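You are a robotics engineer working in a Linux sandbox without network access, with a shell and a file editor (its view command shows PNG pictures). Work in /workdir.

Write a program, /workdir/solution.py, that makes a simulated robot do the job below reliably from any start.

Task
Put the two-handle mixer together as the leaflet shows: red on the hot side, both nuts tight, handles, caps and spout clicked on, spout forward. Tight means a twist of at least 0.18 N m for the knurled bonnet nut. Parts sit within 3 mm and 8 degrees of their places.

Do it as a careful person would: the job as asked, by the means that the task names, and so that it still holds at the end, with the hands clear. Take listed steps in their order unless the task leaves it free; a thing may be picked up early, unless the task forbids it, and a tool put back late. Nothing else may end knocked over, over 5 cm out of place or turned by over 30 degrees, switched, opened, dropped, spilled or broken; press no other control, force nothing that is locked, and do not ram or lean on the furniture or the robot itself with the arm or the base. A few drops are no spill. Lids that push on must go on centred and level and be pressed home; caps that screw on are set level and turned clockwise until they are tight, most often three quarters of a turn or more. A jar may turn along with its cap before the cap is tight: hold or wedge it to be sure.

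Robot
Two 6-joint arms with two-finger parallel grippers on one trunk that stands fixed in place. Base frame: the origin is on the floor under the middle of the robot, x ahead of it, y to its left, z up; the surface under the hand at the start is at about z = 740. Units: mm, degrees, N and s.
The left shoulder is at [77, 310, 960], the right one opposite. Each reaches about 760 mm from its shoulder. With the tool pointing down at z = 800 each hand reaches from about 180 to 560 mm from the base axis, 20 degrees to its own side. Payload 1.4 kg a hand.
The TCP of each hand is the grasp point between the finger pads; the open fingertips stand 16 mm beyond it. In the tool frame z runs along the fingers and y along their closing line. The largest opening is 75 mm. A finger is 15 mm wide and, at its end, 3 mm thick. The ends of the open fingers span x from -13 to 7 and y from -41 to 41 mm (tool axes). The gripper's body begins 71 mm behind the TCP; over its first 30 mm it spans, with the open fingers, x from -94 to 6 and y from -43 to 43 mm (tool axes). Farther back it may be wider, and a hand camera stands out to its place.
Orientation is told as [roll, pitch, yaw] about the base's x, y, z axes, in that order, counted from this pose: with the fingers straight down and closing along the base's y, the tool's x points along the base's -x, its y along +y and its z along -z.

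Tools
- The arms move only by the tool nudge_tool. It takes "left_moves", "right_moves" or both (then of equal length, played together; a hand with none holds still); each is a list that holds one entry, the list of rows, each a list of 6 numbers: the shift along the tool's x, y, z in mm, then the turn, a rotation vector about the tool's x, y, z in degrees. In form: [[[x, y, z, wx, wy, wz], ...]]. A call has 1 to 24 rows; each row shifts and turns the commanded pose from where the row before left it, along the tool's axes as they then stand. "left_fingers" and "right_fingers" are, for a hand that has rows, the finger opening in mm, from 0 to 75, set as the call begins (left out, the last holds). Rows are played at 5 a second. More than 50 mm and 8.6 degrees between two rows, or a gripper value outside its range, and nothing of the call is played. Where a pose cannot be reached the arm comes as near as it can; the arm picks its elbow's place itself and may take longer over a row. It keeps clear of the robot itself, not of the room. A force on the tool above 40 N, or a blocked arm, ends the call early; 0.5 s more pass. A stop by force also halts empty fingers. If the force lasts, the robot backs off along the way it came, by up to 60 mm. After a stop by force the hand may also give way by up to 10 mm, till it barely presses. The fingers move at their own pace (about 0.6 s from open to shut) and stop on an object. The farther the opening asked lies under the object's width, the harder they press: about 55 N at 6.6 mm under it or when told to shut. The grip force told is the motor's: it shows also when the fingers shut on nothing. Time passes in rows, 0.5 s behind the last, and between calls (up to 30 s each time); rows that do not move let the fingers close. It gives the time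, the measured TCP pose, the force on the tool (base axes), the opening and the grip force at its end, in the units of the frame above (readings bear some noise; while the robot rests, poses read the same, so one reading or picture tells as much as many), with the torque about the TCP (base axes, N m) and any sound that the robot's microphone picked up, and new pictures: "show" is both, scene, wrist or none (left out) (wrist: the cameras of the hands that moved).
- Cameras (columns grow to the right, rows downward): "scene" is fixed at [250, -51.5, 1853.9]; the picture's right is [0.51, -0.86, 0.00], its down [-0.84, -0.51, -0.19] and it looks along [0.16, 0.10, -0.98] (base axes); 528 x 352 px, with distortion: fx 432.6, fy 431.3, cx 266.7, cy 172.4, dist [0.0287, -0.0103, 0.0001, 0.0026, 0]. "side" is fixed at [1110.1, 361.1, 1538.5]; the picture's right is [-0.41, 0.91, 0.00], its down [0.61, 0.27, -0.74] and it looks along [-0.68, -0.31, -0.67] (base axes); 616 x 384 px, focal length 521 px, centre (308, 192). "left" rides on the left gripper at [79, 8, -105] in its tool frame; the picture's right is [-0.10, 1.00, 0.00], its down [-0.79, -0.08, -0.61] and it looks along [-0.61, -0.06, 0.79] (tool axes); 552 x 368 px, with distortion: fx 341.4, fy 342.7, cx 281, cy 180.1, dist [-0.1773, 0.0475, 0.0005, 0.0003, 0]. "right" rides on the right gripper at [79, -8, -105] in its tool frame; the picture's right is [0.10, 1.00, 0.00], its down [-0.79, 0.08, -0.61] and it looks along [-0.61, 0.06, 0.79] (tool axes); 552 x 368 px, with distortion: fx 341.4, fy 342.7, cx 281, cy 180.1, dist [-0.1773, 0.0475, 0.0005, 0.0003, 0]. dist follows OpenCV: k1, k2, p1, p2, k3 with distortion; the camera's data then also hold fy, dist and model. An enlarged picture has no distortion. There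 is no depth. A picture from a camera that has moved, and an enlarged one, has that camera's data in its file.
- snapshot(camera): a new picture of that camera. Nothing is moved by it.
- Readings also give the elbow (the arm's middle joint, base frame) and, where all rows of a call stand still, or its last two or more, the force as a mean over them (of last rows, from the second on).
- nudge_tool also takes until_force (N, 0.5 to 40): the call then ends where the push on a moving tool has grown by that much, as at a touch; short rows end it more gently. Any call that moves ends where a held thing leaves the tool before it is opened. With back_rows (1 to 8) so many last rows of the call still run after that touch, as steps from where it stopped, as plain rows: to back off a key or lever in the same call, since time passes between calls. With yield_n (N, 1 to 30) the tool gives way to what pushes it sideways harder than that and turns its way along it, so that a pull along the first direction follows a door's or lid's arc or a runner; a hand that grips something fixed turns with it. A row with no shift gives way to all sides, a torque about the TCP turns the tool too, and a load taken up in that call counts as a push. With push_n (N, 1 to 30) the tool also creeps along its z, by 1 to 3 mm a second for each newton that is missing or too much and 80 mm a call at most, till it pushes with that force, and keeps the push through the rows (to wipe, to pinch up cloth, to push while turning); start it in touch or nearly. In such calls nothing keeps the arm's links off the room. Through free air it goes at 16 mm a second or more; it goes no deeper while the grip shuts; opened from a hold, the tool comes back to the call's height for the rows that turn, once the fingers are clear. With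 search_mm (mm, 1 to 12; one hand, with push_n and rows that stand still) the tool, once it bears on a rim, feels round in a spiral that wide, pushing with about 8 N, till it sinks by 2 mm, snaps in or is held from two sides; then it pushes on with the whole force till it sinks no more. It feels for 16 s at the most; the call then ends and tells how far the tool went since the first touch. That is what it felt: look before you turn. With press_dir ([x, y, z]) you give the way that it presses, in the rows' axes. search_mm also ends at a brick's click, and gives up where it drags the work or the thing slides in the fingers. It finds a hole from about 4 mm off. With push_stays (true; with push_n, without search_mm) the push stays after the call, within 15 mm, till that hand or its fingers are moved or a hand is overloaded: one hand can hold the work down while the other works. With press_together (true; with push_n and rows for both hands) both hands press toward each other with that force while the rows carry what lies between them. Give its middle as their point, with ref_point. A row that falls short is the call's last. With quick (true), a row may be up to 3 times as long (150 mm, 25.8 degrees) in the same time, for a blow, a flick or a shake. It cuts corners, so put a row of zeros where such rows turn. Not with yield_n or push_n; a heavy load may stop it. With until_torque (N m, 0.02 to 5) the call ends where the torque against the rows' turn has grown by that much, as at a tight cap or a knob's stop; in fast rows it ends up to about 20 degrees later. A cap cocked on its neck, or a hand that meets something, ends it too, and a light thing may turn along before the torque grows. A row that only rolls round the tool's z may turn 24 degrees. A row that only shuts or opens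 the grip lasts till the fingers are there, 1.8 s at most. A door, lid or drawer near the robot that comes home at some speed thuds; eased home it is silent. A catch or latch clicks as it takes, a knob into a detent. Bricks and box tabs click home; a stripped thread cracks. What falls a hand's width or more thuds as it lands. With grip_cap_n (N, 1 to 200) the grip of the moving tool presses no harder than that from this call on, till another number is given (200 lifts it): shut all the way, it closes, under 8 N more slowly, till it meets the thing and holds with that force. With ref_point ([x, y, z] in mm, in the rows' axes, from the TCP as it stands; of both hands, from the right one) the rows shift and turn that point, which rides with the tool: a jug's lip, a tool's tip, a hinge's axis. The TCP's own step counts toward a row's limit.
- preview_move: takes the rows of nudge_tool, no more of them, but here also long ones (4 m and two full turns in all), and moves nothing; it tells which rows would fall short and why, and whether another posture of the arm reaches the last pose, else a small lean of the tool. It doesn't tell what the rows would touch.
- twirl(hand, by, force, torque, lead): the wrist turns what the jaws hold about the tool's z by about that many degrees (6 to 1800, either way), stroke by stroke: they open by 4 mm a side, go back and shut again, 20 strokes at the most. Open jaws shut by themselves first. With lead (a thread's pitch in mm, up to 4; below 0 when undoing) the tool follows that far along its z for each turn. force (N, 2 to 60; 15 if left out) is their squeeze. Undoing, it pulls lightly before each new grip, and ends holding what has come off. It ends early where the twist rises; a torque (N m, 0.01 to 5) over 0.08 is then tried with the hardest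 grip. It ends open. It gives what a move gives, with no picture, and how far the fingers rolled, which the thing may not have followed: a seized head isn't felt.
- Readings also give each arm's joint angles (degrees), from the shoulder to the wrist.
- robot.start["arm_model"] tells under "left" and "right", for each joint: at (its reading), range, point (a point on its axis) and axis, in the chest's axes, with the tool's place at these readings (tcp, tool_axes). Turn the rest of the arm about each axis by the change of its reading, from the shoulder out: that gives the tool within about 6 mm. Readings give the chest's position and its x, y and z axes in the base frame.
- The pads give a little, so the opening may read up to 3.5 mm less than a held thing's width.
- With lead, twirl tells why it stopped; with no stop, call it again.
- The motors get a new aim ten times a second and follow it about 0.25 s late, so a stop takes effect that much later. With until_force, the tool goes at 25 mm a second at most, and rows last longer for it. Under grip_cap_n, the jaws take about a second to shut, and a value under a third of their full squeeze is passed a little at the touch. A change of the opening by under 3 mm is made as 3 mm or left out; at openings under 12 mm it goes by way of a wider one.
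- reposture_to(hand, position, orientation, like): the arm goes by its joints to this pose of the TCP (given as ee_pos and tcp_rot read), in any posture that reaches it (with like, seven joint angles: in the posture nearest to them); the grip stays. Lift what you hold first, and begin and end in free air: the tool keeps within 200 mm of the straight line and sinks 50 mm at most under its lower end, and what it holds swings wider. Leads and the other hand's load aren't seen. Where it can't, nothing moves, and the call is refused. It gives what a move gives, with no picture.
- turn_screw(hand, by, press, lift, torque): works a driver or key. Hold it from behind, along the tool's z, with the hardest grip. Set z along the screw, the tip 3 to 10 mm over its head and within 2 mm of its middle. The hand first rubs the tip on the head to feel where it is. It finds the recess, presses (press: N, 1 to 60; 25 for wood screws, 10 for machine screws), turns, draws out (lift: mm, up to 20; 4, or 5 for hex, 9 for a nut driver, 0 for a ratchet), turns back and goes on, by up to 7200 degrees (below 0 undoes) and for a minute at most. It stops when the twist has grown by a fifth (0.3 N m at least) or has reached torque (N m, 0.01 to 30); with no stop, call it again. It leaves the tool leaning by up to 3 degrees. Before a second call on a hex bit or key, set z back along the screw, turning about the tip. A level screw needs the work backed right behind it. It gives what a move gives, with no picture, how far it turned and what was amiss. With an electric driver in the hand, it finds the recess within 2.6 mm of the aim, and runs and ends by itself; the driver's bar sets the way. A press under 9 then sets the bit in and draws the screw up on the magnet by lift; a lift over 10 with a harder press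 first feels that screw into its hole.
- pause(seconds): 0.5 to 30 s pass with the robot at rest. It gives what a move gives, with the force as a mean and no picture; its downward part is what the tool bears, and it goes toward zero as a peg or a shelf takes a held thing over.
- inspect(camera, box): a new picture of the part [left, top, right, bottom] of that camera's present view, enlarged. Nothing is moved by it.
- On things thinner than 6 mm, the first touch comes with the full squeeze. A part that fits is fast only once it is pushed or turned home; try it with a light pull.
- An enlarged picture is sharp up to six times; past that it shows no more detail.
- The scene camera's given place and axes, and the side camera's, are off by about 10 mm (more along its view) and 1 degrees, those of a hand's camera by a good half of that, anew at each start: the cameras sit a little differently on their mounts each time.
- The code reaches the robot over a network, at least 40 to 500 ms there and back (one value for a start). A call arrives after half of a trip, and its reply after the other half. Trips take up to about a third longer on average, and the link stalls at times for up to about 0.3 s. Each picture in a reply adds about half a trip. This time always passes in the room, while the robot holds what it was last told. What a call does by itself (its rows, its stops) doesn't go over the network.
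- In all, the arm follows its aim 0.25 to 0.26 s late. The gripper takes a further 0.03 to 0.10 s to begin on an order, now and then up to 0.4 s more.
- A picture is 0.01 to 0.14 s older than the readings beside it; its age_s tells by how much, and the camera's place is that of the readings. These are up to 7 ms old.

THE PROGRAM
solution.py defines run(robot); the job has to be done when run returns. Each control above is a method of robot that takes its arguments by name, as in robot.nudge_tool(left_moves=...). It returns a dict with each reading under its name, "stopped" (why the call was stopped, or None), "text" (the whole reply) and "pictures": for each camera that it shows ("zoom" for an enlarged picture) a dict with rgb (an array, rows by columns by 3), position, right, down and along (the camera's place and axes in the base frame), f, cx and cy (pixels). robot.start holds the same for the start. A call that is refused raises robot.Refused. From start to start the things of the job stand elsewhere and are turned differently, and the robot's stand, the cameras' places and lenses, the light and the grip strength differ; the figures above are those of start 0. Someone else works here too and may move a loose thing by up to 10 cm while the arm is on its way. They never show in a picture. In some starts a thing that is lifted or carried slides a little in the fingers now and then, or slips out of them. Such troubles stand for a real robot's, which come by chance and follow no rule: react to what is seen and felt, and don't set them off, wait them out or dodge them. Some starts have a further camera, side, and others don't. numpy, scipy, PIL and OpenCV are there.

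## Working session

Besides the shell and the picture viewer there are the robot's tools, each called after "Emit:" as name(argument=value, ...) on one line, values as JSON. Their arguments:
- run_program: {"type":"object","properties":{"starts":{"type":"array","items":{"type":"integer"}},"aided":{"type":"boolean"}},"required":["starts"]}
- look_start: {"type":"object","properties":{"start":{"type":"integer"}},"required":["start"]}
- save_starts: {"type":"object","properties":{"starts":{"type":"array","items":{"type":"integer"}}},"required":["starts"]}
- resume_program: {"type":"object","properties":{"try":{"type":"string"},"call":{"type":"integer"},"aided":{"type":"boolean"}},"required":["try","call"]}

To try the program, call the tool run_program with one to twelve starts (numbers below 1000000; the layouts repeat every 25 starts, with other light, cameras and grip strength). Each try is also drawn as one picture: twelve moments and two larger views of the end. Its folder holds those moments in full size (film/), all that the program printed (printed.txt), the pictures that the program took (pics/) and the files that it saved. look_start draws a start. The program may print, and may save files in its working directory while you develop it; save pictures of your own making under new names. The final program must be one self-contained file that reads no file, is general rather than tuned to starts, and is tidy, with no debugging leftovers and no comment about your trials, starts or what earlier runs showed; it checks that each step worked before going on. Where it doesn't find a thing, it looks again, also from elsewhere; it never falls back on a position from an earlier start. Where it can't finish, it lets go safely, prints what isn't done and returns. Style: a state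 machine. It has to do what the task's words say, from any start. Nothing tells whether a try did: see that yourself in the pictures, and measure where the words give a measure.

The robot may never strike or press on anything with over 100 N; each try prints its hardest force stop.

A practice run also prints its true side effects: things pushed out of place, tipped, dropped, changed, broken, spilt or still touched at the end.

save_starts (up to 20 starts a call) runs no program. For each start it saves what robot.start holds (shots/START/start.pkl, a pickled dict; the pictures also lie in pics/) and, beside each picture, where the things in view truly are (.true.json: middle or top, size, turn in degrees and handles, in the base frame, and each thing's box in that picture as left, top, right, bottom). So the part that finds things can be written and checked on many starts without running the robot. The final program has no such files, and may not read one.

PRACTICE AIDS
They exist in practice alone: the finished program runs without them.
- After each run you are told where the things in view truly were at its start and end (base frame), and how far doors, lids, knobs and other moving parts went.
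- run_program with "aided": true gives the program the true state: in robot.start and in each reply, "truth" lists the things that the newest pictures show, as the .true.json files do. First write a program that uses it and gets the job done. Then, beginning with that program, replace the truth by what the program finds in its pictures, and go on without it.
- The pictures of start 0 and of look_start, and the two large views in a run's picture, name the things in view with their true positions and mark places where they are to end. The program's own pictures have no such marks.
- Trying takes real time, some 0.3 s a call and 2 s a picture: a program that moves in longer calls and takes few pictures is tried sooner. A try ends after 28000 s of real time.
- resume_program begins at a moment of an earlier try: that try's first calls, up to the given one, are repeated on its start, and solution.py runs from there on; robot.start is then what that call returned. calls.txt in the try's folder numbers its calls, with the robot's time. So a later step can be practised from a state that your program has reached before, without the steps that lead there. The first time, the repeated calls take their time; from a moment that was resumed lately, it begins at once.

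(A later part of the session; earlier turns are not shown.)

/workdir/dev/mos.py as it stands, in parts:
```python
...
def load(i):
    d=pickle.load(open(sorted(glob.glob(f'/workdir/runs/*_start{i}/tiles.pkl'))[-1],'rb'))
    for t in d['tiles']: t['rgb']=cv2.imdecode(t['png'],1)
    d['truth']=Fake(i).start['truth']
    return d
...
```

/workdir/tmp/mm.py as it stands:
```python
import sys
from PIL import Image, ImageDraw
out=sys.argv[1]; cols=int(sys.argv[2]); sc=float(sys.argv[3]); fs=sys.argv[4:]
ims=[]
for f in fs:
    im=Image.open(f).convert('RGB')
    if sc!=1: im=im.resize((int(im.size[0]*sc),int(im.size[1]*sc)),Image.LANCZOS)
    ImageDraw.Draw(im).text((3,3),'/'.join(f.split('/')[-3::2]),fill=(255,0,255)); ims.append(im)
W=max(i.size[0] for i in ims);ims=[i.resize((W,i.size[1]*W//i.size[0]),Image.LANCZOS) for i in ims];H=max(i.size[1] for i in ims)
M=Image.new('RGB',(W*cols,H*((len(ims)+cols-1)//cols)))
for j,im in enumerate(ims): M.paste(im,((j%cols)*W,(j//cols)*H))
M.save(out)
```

```bash
cd /workdir; cat runs/03[46]_start*/log.txt | awk '/ grasp /{k=$3" "$4; if($3=="spout"||$3=="rod")k=$3; else k=$4} / shut /{a[k]=a[k]" "$3} END{for(k in a)print k":"a[k]}'
```

```text
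rod: 13.0 12.9 13.0 12.7 13.0 13.0 12.8 12.7 12.7
bell: 43.6 42.8 43.7 42.9 42.4 42.7 43.2 43.8 42.9 43.2 43.6 43.6 42.9 42.4 43.1 42.5 43.2 42.7 43.0 43.8 42.9 43.5 43.0 43.7
cap: 20.2 20.2 20.7 20.4 20.2 20.8 20.2 20.5 20.7 20.8 20.6 20.8 20.5 20.1 20.8 20.8 20.2 20.2 20.5 20.2 20.5 20.9
nut: 32.0 32.0 31.4 31.8 31.3 31.3 31.6 32.0 32.0 31.3 31.9 31.3 31.3 31.7 31.7 31.7 31.5 31.4 31.9 31.3 31.3 31.6 32.0 32.0 31.3 31.9 31.2 31.3
cartridge: 10.1 10.1 10.4 10.4 10.3 10.0 10.2 10.2 10.3 10.5 10.5 10.5 10.5 10.5 10.7 10.6 10.2 9.9 10.5 10.5 10.0 10.2 10.5 10.0 10.5 10.7
seat: 18.7 15.1 15.1 15.2 15.2 19.2 19.2 19.2 19.2 19.2 15.1 15.1 15.2 15.0 15.1 15.4 15.5 15.1 15.1 15.3 15.3 15.2 15.2 15.2 18.4 18.4 16.9 15.3 15.4 15.1 15.2 15.2 15.4 15.0 15.1 15.1 15.5 15.3
spout: 16.6 16.3 16.5 16.4 16.5 16.4 16.5 16.2 16.5 16.5
handle: 42.8 41.8 42.2 42.9 42.7 41.9 42.8 42.2 42.1 42.1 42.9 42.5 41.9 41.9 42.2 41.9 42.1 41.9 42.8 42.2 43.2 42.4 42.9 42.6
```

View /workdir/runs/036_start15/film.png

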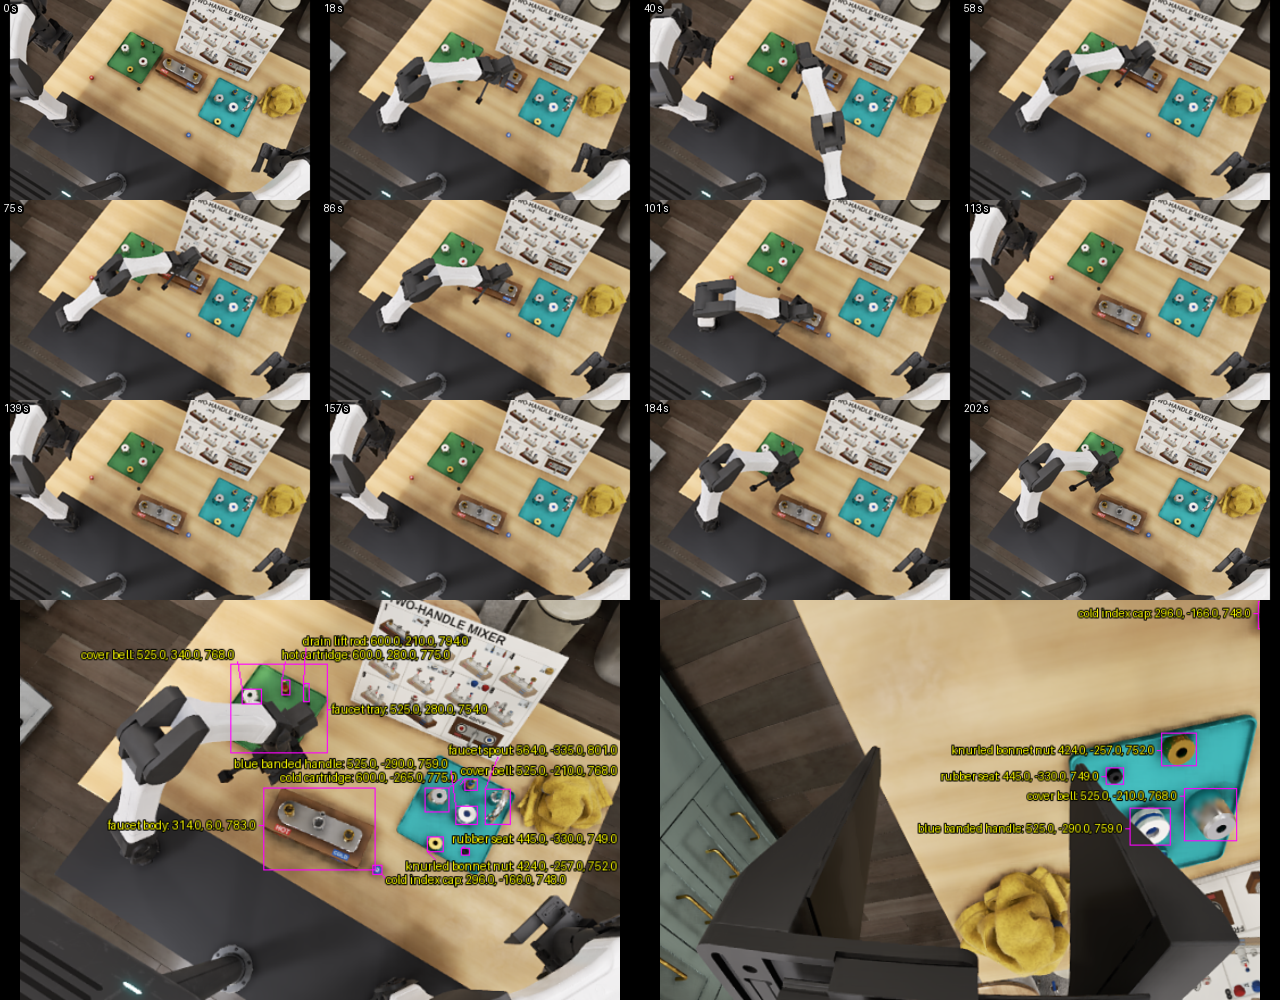

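```bash
cd /workdir; grep -v "lower\|slide\|lift" runs/036_start15/log.txt | cut -c1-200 | sed -n 17,40p; python3 - <<'P'
import pickle
L=pickle.load(open('runs/036_start15/log.pkl','rb'))
for n,name,kw,r in L:
    if 123<=n<=130 or 88<=n<=92:
        print(n,name,{k:(len(v[0]) if 'moves' in k else v) for k,v in kw.items()},r.get('left_ee_pos'),r.get('left_tcp_rot'),r.get('left_contact_force'),r.get('left_joint angles'),r.get('left_elbow'),r.get('right_ee_pos'))
P
```

```text
41   see body 0.53 sz:0.53 | sz:0.53 moved [-0.4  0.1  0.   0.   0.  -0. ]
41   body [559.4  25.5 -89.8] {'cold cartridge': [[601, -258]], 'cold cap': [[296, -162]], 'cold handle': [[527, -284]], 'hot handle': [[509, 228]], 'hot cap': [[298, 413]], 'bell': [[526, -204], [521
41 == HAUL ['hot seat'] t=47 real=104 cpu=15
43   see body 0.50 l:0.50 | l:0.50 moved [ 0.1  0.4  0.   0.   0.  -0.1]
44    settle 0 [-1.5  2.1  2. ] [0. 0. 0. 0. 0. 0.]
45   see body 0.48 l:0.48 | l:0.48 moved [0. 0. 0. 0. 0. 0.]
48    settle 2 [ 0.8 -0.8  1.5] [ 0.   0.3 -0.2 -0.3  0.2 -0.2]
50    settle 1 [ 0.3 -0.8  1.4] [ 0.   0.3 -0.2 -0.5  0.6 -0.2]
   [85] nudge_tool: left hand out of reach, approached as far as the arm can: row 2 (row 2: the arm would meet the robot's body; short by 15.0 mm and 4.0 degrees)
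87 == SURVEY ['hot seat'] t=104 real=235 cpu=18
Trouble: the left hand finds no clear way.
87 == RECOVER ['hot seat'] t=104 real=236 cpu=18
89 == SURVEY ['hot seat'] t=109 real=246 cpu=18
104   see body 0.47 sz:0.47 | sz:0.47 moved [-1.4  3.8  0.   0.   0.   6.3]
104   body [306.9   7.3 -83.1] {'cold cartridge': [[595, -261]], 'cold cap': [[290, -165]], 'cold handle': [[520, -287]], 'hot handle': [[504, 225]], 'hot cap': [[294, 411]], 'bell': [[520, -207], [51
104 == STUDY ['hot seat'] t=113 real=274 cpu=23
105   see body 0.53 l:0.53 | l:0.53 moved [-0.1 -0.2  0.   0.   0.  -0. ]
107   see body 0.50 r:0.50 | r:0.50 moved [ 0.  -0.2  0.   0.   0.  -0. ]
107 == SURVEY ['hot seat'] t=130 real=299 cpu=24
122   see body 0.47 sz:0.47 | sz:0.47 moved [-0. -0.  0.  0.  0. -0.]
122   body [306.5   7.3 -83.2] {'cold cartridge': [[594, -261]], 'cold cap': [[290, -165]], 'cold handle': [[520, -287]], 'hot handle': [[504, 225]], 'hot cap': [[294, 411]], 'hot cartridge': [[591, 2
122 == FETCH ['hot seat'] t=134 real=326 cpu=27
123   see hot seat 0.66 sz:0.66 moved [ 0.4  0.1  0.  -0.1  0.  -0. ]
123    grasp hot seat left -23 (5, 38.2, np.float64(6.646242857052709))
88 nudge_tool {'left_moves': 8, 'left_fingers': 62.0} [220.9, 31.3, 863.2] [7.0, -20.9, -22.3] [0.3, 0.6, 0.0] [64.0, 11.5, 0.0, 118.9, 38.5, 109.0, 41.2] [92.0, 235.0, 1218.9] [238.6, -457.1, 974.7]
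89 nudge_tool {'left_moves': 9} [198.8, 42.5, 905.9] [9.5, -14.6, -27.0] [-1.1, 5.0, -2.4] [65.7, 9.0, 0.0, 111.3, 54.4, 106.5, 39.1] [85.1, 244.0, 1221.1] [238.6, -457.1, 974.7]
90 nudge_tool {'left_moves': 15} [262.7, 448.9, 1006.4] [6.8, 1.7, 15.5] [-3.5, -0.1, -1.6] [-29.3, 4.6, 0.0, 94.4, 81.1, 97.0, -13.9] [96.2, 319.9, 1223.0] [238.6, -457.1, 974.7]
91 inspect {'camera': 'scene', 'box': [0, 0, 136, 92]} None None None None None None
92 inspect {'camera': 'scene', 'box': [0, 86, 136, 178]} None None None None None None
123 inspect {'camera': 'scene', 'box': [181, 126, 271, 186]} None None None None None None
124 nudge_tool {'left_moves': 18, 'left_fingers': 38.2, 'show': 'wrist'} [357.9, 174.5, 806.4] [2.7, 0.1, -27.5] [-1.0, 1.9, 0.0] [24.6, 31.2, 0.0, 106.1, 42.7, 92.7, -2.9] [202.0, 234.9, 1186.0] [251.1, -453.7, 980.9]
125 nudge_tool {'left_moves': 4} [358.2, 173.7, 796.1] [2.7, 0.0, -27.5] [-0.9, 0.3, 1.3] [24.7, 32.6, 0.0, 106.7, 40.6, 92.7, -2.8] [207.0, 231.9, 1181.9] [251.1, -453.7, 980.9]
126 nudge_tool {'left_moves': 2} [358.4, 171.3, 791.2] [1.1, -1.1, -25.4] [1.9, -1.6, -1.8] [24.0, 32.5, 0.0, 107.9, 38.5, 91.1, -1.4] [208.0, 234.0, 1182.9] [251.1, -453.7, 980.9]
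127 nudge_tool {'left_moves': 3} [358.5, 173.8, 794.7] [0.7, -1.6, -24.2] [2.6, -1.0, -2.0] [23.4, 31.5, 0.0, 108.5, 38.4, 90.7, -0.8] [205.2, 237.0, 1184.9] [251.1, -453.7, 980.9]
128 nudge_tool {'left_moves': 2} [358.4, 173.9, 795.9] [0.7, -1.7, -24.2] [1.6, -0.9, -0.7] [23.4, 31.2, 0.0, 108.6, 38.4, 90.7, -0.8] [204.0, 238.0, 1185.9] [251.1, -453.7, 980.9]
129 nudge_tool {'left_moves': 2} [358.3, 173.5, 796.4] [0.4, -2.1, -24.1] [1.7, -0.3, -0.2] [23.3, 30.8, 0.0, 109.1, 38.0, 90.4, -0.8] [201.9, 239.0, 1186.9] [251.1, -453.7, 980.9]
130 nudge_tool {'left_moves': 10} [271.5, 450.8, 1004.8] [6.2, 2.3, 15.2] [-6.9, -2.7, -4.0] [-29.0, 7.0, 0.0, 92.2, 81.5, 96.5, -13.9] [106.1, 324.9, 1222.0] [251.1, -453.7, 980.9]
```

```bash
cd /workdir; grep -H "^   \[" runs/03[46]_start*/log.txt | grep -v "heard\|until_torque\|torque against" | cut -c1-230; echo; for s in 2 7 18; do echo "### $s"; grep -B4 "do not get round" runs/036_start$s/log.txt | cut -c1-150 | head -24; done
```

```text
runs/034_start1/log.txt:   [466] nudge_tool: stopped in row 12 (left hand): the torque grew by the amount asked; the commanded pose is now the measured one
runs/034_start1/log.txt:   [586] nudge_tool: stopped in row 12 (right hand): the torque grew by the amount asked; the commanded pose is now the measured one
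runs/034_start11/log.txt:   [481] nudge_tool: stopped in row 13 (left hand): the torque grew by the amount asked; the commanded pose is now the measured one
runs/034_start11/log.txt:   [606] nudge_tool: stopped in row 13 (right hand): the torque grew by the amount asked; the commanded pose is now the measured one
runs/034_start22/log.txt:   [409] nudge_tool: stopped in row 5 (left hand): the held thing left the tool; the commanded pose is now the measured one
runs/034_start22/log.txt:   [518] nudge_tool: stopped in row 13 (left hand): the torque grew by the amount asked; the commanded pose is now the measured one
runs/034_start22/log.txt:   [633] nudge_tool: stopped in row 12 (right hand): the torque grew by the amount asked; the commanded pose is now the measured one
runs/034_start4/log.txt:   [481] nudge_tool: stopped in row 13 (right hand): the torque grew by the amount asked; the commanded pose is now the measured one
runs/034_start4/log.txt:   [599] nudge_tool: stopped in row 12 (right hand): the torque grew by the amount asked; the commanded pose is now the measured one
runs/034_start7/log.txt:   [493] nudge_tool: stopped in row 12 (right hand): the torque grew by the amount asked; the commanded pose is now the measured one
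runs/034_start7/log.txt:   [612] nudge_tool: stopped in row 12 (right hand): the torque grew by the amount asked; the commanded pose is now the measured one
runs/034_start9/log.txt:   [481] nudge_tool: stopped in row 12 (left hand): the torque grew by the amount asked; the commanded pose is now the measured one
runs/034_start9/log.txt:   [597] nudge_tool: stopped in row 12 (right hand): the torque grew by the amount asked; the commanded pose is now the measured one
runs/036_start14/log.txt:   [443] nudge_tool: stopped in row 5 (left hand): the held thing left the tool; the commanded pose is now the measured one
runs/036_start14/log.txt:   [471] nudge_tool: stopped in row 5 (left hand): the held thing left the tool; the commanded pose is now the measured one
runs/036_start15/log.txt:   [85] nudge_tool: left hand out of reach, approached as far as the arm can: row 2 (row 2: the arm would meet the robot's body; short by 15.0 mm and 4.0 degrees)
runs/036_start18/log.txt:   [392] nudge_tool: stopped in row 14 (left hand): the torque grew by the amount asked; the commanded pose is now the measured one
runs/036_start18/log.txt:   [500] nudge_tool: stopped in row 13 (right hand): the torque grew by the amount asked; the commanded pose is now the measured one
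runs/036_start2/log.txt:   [469] nudge_tool: stopped in row 13 (left hand): the torque grew by the amount asked; the commanded pose is now the measured one
runs/036_start2/log.txt:   [581] nudge_tool: stopped in row 12 (right hand): the torque grew by the amount asked; the commanded pose is now the measured one
runs/036_start3/log.txt:   [82] nudge_tool: stopped in row 2 (left hand): the arm was blocked; the commanded pose is now the measured one
runs/036_start3/log.txt:   [494] nudge_tool: stopped in row 12 (left hand): the torque grew by the amount asked; the commanded pose is now the measured one
runs/036_start3/log.txt:   [619] nudge_tool: stopped in row 13 (right hand): the torque grew by the amount asked; the commanded pose is now the measured one
runs/036_start4/log.txt:   [508] nudge_tool: stopped in row 12 (right hand): the torque grew by the amount asked; the commanded pose is now the measured one
runs/036_start4/log.txt:   [625] nudge_tool: stopped in row 14 (right hand): the torque grew by the amount asked; the commanded pose is now the measured one
runs/036_start5/log.txt:   [77] nudge_tool: stopped in row 2 (left hand): the arm was blocked; the commanded pose is now the measured one
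runs/036_start5/log.txt:   [180] nudge_tool: left hand out of reach, approached as far as the arm can: row 5 (row 5: joint 4 at its end (1 is at the shoulder); short by 6.0 mm and 0.0 degrees)
runs/036_start7/log.txt:   [501] nudge_tool: stopped in row 13 (right hand): the torque grew by the amount asked; the commanded pose is now the measured one
runs/036_start7/log.txt:   [616] nudge_tool: stopped in row 12 (right hand): the torque grew by the amount asked; the commanded pose is now the measured one
runs/036_start9/log.txt:   [477] nudge_tool: stopped in row 13 (left hand): the torque grew by the amount asked; the commanded pose is now the measured one
runs/036_start9/log.txt:   [601] nudge_tool: stopped in row 12 (right hand): the torque grew by the amount asked; the commanded pose is now the measured one

### 2
1134   see rod 0.48 sz:0.48 | sz:0.48 moved [ 0.2  0.2  0.1 -0.  -0.4 -0. ]
1134    grasp rod left -10 (25, 35.6, np.float64(30.0))
1135   see rod 0.42 l:0.42 | l:0.40 moved [-0.7  0.3 -0.7  0.4  0.5  0. ]
1140    settle 4 [-4.8  0.7 -5.8] [ 0.3  2.  -2.5  1.6 -0.5 -1.3]
Trouble: the fingers do not get round the rod.
--
1158   see rod 0.42 l:0.42 | l:0.41 moved [-0.9  0.2 -0.7  0.3  0.6 -0. ]
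1160    settle 1 [-1.4  2.1 -0.6] [ 0.3  1.4 -2.3  1.  -0.1 -0.8]
1161   see rod 0.45 l:0.45 | l:0.44 moved [-0.1  0.1 -0.   0.1  0.1  0. ]
1166    settle 4 [-4.6  0.7 -6.5] [ 0.3  2.  -2.5  1.4 -0.7 -0.9]
Trouble: the fingers do not get round the rod.
--
1185   see rod 0.50 sz:0.50 | sz:0.49 moved [ 0.4  0.2  0.1  0.  -0.5  0. ]
1185    grasp rod left -10 (25, 35.6, np.float64(30.0))
1186   see rod 0.39 l:0.39 | l:0.38 moved [-0.8  0.2 -0.7  0.3  0.5 -0.1]
1191    settle 4 [-4.   0.2 -4.6] [ 0.4  2.1 -2.5  1.7 -0.3 -1. ]
Trouble: the fingers do not get round the rod.
--
1211    settle 1 [-1.7  2.3 -0.6] [ 0.2  1.6 -2.5  1.  -0.1 -0.8]
1212   see rod 0.43 l:0.43 | l:0.42 moved [-0.   0.1 -0.1  0.1  0.1 -0. ]
1214    settle 1 [-1.   1.  -0.3] [ 0.3  1.9 -2.5  1.  -0.2 -0.9]
1219    settle 4 [-9.6  1.8 -8.9] [ 0.2  2.4 -2.5  2.1 -0.5 -0.9]
Trouble: the fingers do not get round the rod.
--
### 7
793   see hot handle 0.55 sz:0.55 | sz:0.55 moved [-0.1 -0.8  0.   0.1 -0.2  0. ]
793    grasp hot handle left -69 (15, 65.4, np.float64(7.037499073295415))
794   see hot handle 0.66 l:0.66 moved [-0.   0.  -0.   0.   0.1  0. ]
799    settle 4 [-4.8  1.2 -5.4] [-0.4  1.7 -2.5  1.9  0.3 -0.2]
Trouble: the fingers do not get round the hot handle.
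### 18
651    settle 2 [-2.4 -0.  -1.2] [ 0.8  2.1 -2.5  1.   0.  -0.5]
652   see hot handle 0.68 l:0.68 moved [ 0.  -0.1 -0.   0.1  0.1 -0. ]
656    settle 3 [-1.7  0.5 -2.7] [ 0.5  1.4 -2.5  0.8 -0.2 -0.9]
661    settle 4 [-6.4  1.8 -5.6] [ 0.6  2.4 -2.5  1.6 -0.1 -0.5]
Trouble: the fingers do not get round the hot handle.
--
679    settle 3 [-0.3 -0.1 -3.9] [ 0.7  2.1 -2.5  0.5  0.  -0.5]
680   see hot handle 0.64 l:0.64 moved [ 0.  -0.1 -0.   0.   0.1 -0. ]
681    settle 0 [-2.  -0.1 -2.4] [ 0.7  2.1 -2.5  0.5  0.  -0.5]
686    settle 4 [-5.8  1.2 -4.5] [ 0.6  1.9 -2.5  1.6 -0.1 -0.6]
Trouble: the fingers do not get round the hot handle.
--
700   see hot handle 0.65 l:0.65 moved [-0.1 -0.  -0.1  0.1  0.2  0. ]
702    settle 1 [-0.6  2.8  2.4] [ 0.6  1.5 -2.3  0.8  0.1 -0.3]
703   see hot handle 0.66 l:0.66 moved [-0.  -0.  -0.   0.   0.2  0. ]
708    settle 4 [-5.6  0.8 -4.4] [ 0.8  2.4 -2.5  1.3 -0.1 -0.7]
Trouble: the fingers do not get round the hot handle.
```

```bash
cd /workdir; grep -v "slide" runs/036_start14/log.txt | cut -c1-170 | awk '/FETCH \[.hot nut/{c++} c>=1' | sed -n 1,75p
```

```text
431 == FETCH ['hot nut'] t=463 real=1210 cpu=80
432   see hot nut 0.56 sz:0.56 moved [-0.1  0.9  0.   0.2 -0.1  0. ]
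432    grasp hot nut left -4 (5, 54.4, np.float64(12.373745559426563))
433   see hot nut 0.56 l:0.56 moved [-0.  -0.  -0.  -0.   0.1  0. ]
435    settle 1 [ 0.2 -0.5  1. ] [ 0.1  0.5  0.1 -0.4  0.3  0. ]
436   see hot nut 0.60 l:0.60 moved [ 0.   0.  -0.   0.1 -0.  -0. ]
437    settle 0 [-0.4 -1.3  0.3] [ 0.1  0.5  0.1 -0.4  0.3  0. ]
438    settle 0 [ 0.  -0.9  0.9] [ 0.1  0.5  0.1 -0.4  0.3  0. ]
439    shut 31.7 55.0
440    lift 5.0 [-2.05  0.64 -4.5 ] [ 1.1 -0.2 -2.2]
441    lift 10.0 [-3.84  1.08 -6.09] [-0.4  0.1 -2.8]
442    lift 15.0 [-1.34  0.64 -5.64] [ 1.  -0.3 -2.3]
442 == OFFER ['hot nut'] t=483 real=1248 cpu=81
   [443] nudge_tool: stopped in row 5 (left hand): the held thing left the tool; the commanded pose is now the measured one
Trouble: the left hand was stopped on its way.
443 == RECOVER ['hot nut'] t=484 real=1251 cpu=81
443 == SURVEY ['hot nut'] t=484 real=1251 cpu=81
459   see body 0.51 sz:0.51 | sz:0.52 moved [-0.  0.  0.  0.  0. -0.]
459   body [300.9  -3.2 -87.8] {'cold cap': [[382, -194], [709, -111]], 'cold handle': [[524, -290]], 'hot cap': [[367, 393]], 'hot handle': [[511, 220]], 'bell': [[524, 
459 == FETCH ['hot nut'] t=486 real=1271 cpu=84
460   see hot nut 0.58 sz:0.58 moved [ 0.2  0.6  0.   0.1 -0.2 -0. ]
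460    grasp hot nut left -18 (5, 54.4, np.float64(9.593401033364067))
461   see hot nut 0.60 l:0.60 moved [-0.  0. -0.  0. -0.  0.]
462    settle 0 [-0.8  0.1  0.8] [0. 0. 0. 0. 0. 0.]
463   see hot nut 0.60 l:0.60 moved [ 0.   0.  -0.   0.1  0.   0. ]
464    settle 0 [ 1.1 -0.4  2.3] [0. 0. 0. 0. 0. 0.]
466    settle 1 [ 0.   0.  -0.3] [ 0.1  0.2  0.3 -0.3  0.2 -0.1]
467    shut 31.7 55.3
468    lift 5.0 [-0.98 -0.41 -4.46] [ 6.8 -2.6 -3.4]
469    lift 10.0 [-2.59  2.13 -5.73] [ 6.5 -1.9 -4.2]
470    lift 15.0 [-1.29  0.87 -5.52] [ 0.4 -0.4 -0.8]
470 == OFFER ['hot nut'] t=505 real=1311 cpu=85
   [471] nudge_tool: stopped in row 5 (left hand): the held thing left the tool; the commanded pose is now the measured one
Trouble: the left hand was stopped on its way.
471 == RECOVER ['hot nut'] t=507 real=1315 cpu=85
471 == SURVEY ['hot nut'] t=507 real=1315 cpu=85
487   see body 0.51 sz:0.51 | sz:0.53 moved [-0.  0.  0.  0.  0. -0.]
487   body [300.9  -3.2 -87.8] {'cold cap': [[382, -194], [709, -111]], 'cold handle': [[524, -290]], 'hot cap': [[367, 393]], 'hot handle': [[511, 220]], 'bell': [[524, 
487 == FETCH ['hot nut'] t=509 real=1335 cpu=88
488   see hot nut 0.40 sz:0.40 | sz:0.40 moved [ 0.7  0.3 -0.  -0.1 -0.1 -0. ]
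488    grasp hot nut left -9 (5, 54.4, np.float64(21.911291994989313))
489   see hot nut 0.39 l:0.39(15) | l:0.39 moved [ 0.1  0.5 -0.1  0.2 -0.   0. ]
490    settle 0 [2.2 0.6 1.8] [0. 0. 0. 0. 0. 0.]
491   see hot nut 0.46 l:0.46 | l:0.46 moved [ 0.   0.1 -0.   0.   0.   0. ]
493    settle 1 [-1.4  1.   0.5] [ 0.   0.   0.   0.4 -0.3  0. ]
495    settle 1 [0.1 0.2 0.5] [ 0.1  0.3  0.1  0.  -0.1  0. ]
496    shut 31.7 54.8
497    lift 5.0 [-2.67  0.26 -4.33] [ 2.1  0.6 -2.4]
498    lift 10.0 [-3.58  0.87 -4.96] [-0.8  0.3 -1.1]
499    lift 15.0 [-1.    0.99 -5.54] [-4.8 -0.2 -0.9]
499 == OFFER ['hot nut'] t=530 real=1365 cpu=89
502   see body 0.51 l:0.53 r:0.49 | l:0.53 r:0.50 | r:0.49 l:0.53 moved [ 0. -0.  0.  0.  0.  0.]
504   see body 0.60 lz:0.50 rz:0.70 moved [-0.  0.  0.  0.  0.  0.]
504   see hot cartridge 0.54 lz:0.54 rz:0.55 moved [-0.   0.   0.1 -0.  -0.  -0. ]
504   see hot nut 0.48 lz:0.37 rz:0.58 | lz:0.39 rz:0.59 | rz:0.59 lz:0.42 moved [-0.1  1.3 -1.7 -0.2  0.   0. ]
504 == INSERT ['hot nut'] t=538 real=1392 cpu=93
508   see body 0.68 lz:0.47 rz:0.89 moved [-0. -0.  0.  0.  0. -0.]
508   see hot cartridge 0.57 lz:0.59 rz:0.55 moved [ 0.  0.  0.  0.  0. -0.]
508   see hot nut 0.51 lz:0.42 rz:0.61 | lz:0.41 rz:0.61 | rz:0.60 lz:0.41 moved [-0.  -0.   0.1  0.   0.  -0. ]
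510    settle 1 [-0.1  0.2  0.6] [ 0.   0.   0.   0.  -0.4  0. ]
511    lower 125.6 [ -0.1   0.7 127.1] [ 1.3 -1.4 -0.5]
512    lower 122.6 [ -0.2   0.8 124.7] [ 0.5 -0.7  0.1]
513    lower 119.6 [  0.4  -0.5 121.2] [ 1.  -0.7  0.5]
514    lower 116.6 [ -0.1  -0.2 118.6] [ 0.2 -0.6  0.8]
515    lower 113.6 [  0.    0.2 115.5] [ 2.  -1.9  0.7]
516    lower 107.6 [ -0.7   0.2 109.9] [ 2.5 -4.3  0.8]
517    lower 101.6 [  0.7   0.5 103.3] [ 4.  -2.9  1. ]
518    lower 95.6 [ 0.4 -0.4 97.2] [ 0.6 -0.3  1.3]
519    lower 89.6 [-0.2  0.4 91.8] [ 0.9 -0.1  0. ]
520    lower 83.6 [ 0.2  0.8 89.6] [ 1.3 -1.6  2.8]
521    lower 77.6 [-0.1  0.8 89.5] [ 1.8 -1.1  7.2]
525   see body 0.59 lz:0.49 rz:0.70 moved [0. 0. 0. 0. 0. 0.]
525   see hot cartridge 0.21 lz:0.41 rz:0.00(0x) moved [-0.  0. -0.  0.  0.  0.]
525   see hot nut 0.51 lz:0.41 rz:0.61 | lz:0.40 rz:0.61 | rz:0.61 lz:0.39 moved [-0.  -0.1  0.1 -0.   0.  -0. ]
532    settle 6 [0.4 0.2 0.6] [ 0.1 -0.3 -0.1  0.   0.   0.1]
```

```bash
cd /workdir; grep -B3 "cold cap is not" runs/036_start2/log.txt | cut -c1-150; ls runs/036_start2 | grep -i "cold_cap" | head -12 | tr '\n' ' '; python3 tmp/mm.py tmp/a.png 3 0.55 runs/036_start14/v0432_s_hot_nut.jpg runs/036_start14/v0488_s_hot_nut.jpg runs/036_start14/v0491_l_hot_nut.jpg $(ls runs/036_start2/v*cold_cap.jpg | head -3)
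```

```text
939   see cold cap 0.52 sz:0.52 | sz:0.52 moved [-0.5 -0.1  0.  -0.1 -0.  -0. ]
939    grasp cold cap left -93 (45, 44, np.float64(7.933938000458511))
941   see cold cap NO l:0.28(0x) | l:0.28(0x) moved [0. 0. 0. 0. 0. 0.]
Trouble: the cold cap is not where it was.
--
960   see cold cap 0.30 l:0.30(0x) | l:0.30 moved [-1.2 -5.1  0.1  0.   0.  -0. ]
962    settle 1 [1.9 1.7 0.6] [ 0.2  0.5 -0.8  0.9 -0.4 -0.7]
963   see cold cap NO l:0.24(0x) | l:0.27(0x) moved [0. 0. 0. 0. 0. 0.]
Trouble: the cold cap is not where it was.
--
980   see cold cap 0.52 sz:0.52 | sz:0.53 moved [-0.3 -1.1  0.  -0.1 -0.1  0. ]
980    grasp cold cap left -93 (45, 44, np.float64(7.980440643500458))
982   see cold cap NO l:0.29(0x) | l:0.29(0x) moved [0. 0. 0. 0. 0. 0.]
Trouble: the cold cap is not where it was.
v0939_s_cold_cap.jpg v0941_l_cold_cap.jpg v0958_s_cold_cap.jpg v0960_l_cold_cap.jpg v0963_l_cold_cap.jpg v0980_s_cold_cap.jpg v0982_l_cold_cap.jpg v0999_s_cold_cap.jpg v1000_r_cold_cap.jpg v1003_r_cold_cap.jpg v1017_l_cold_cap.jpg v1017_r_cold_cap.jpg 
```

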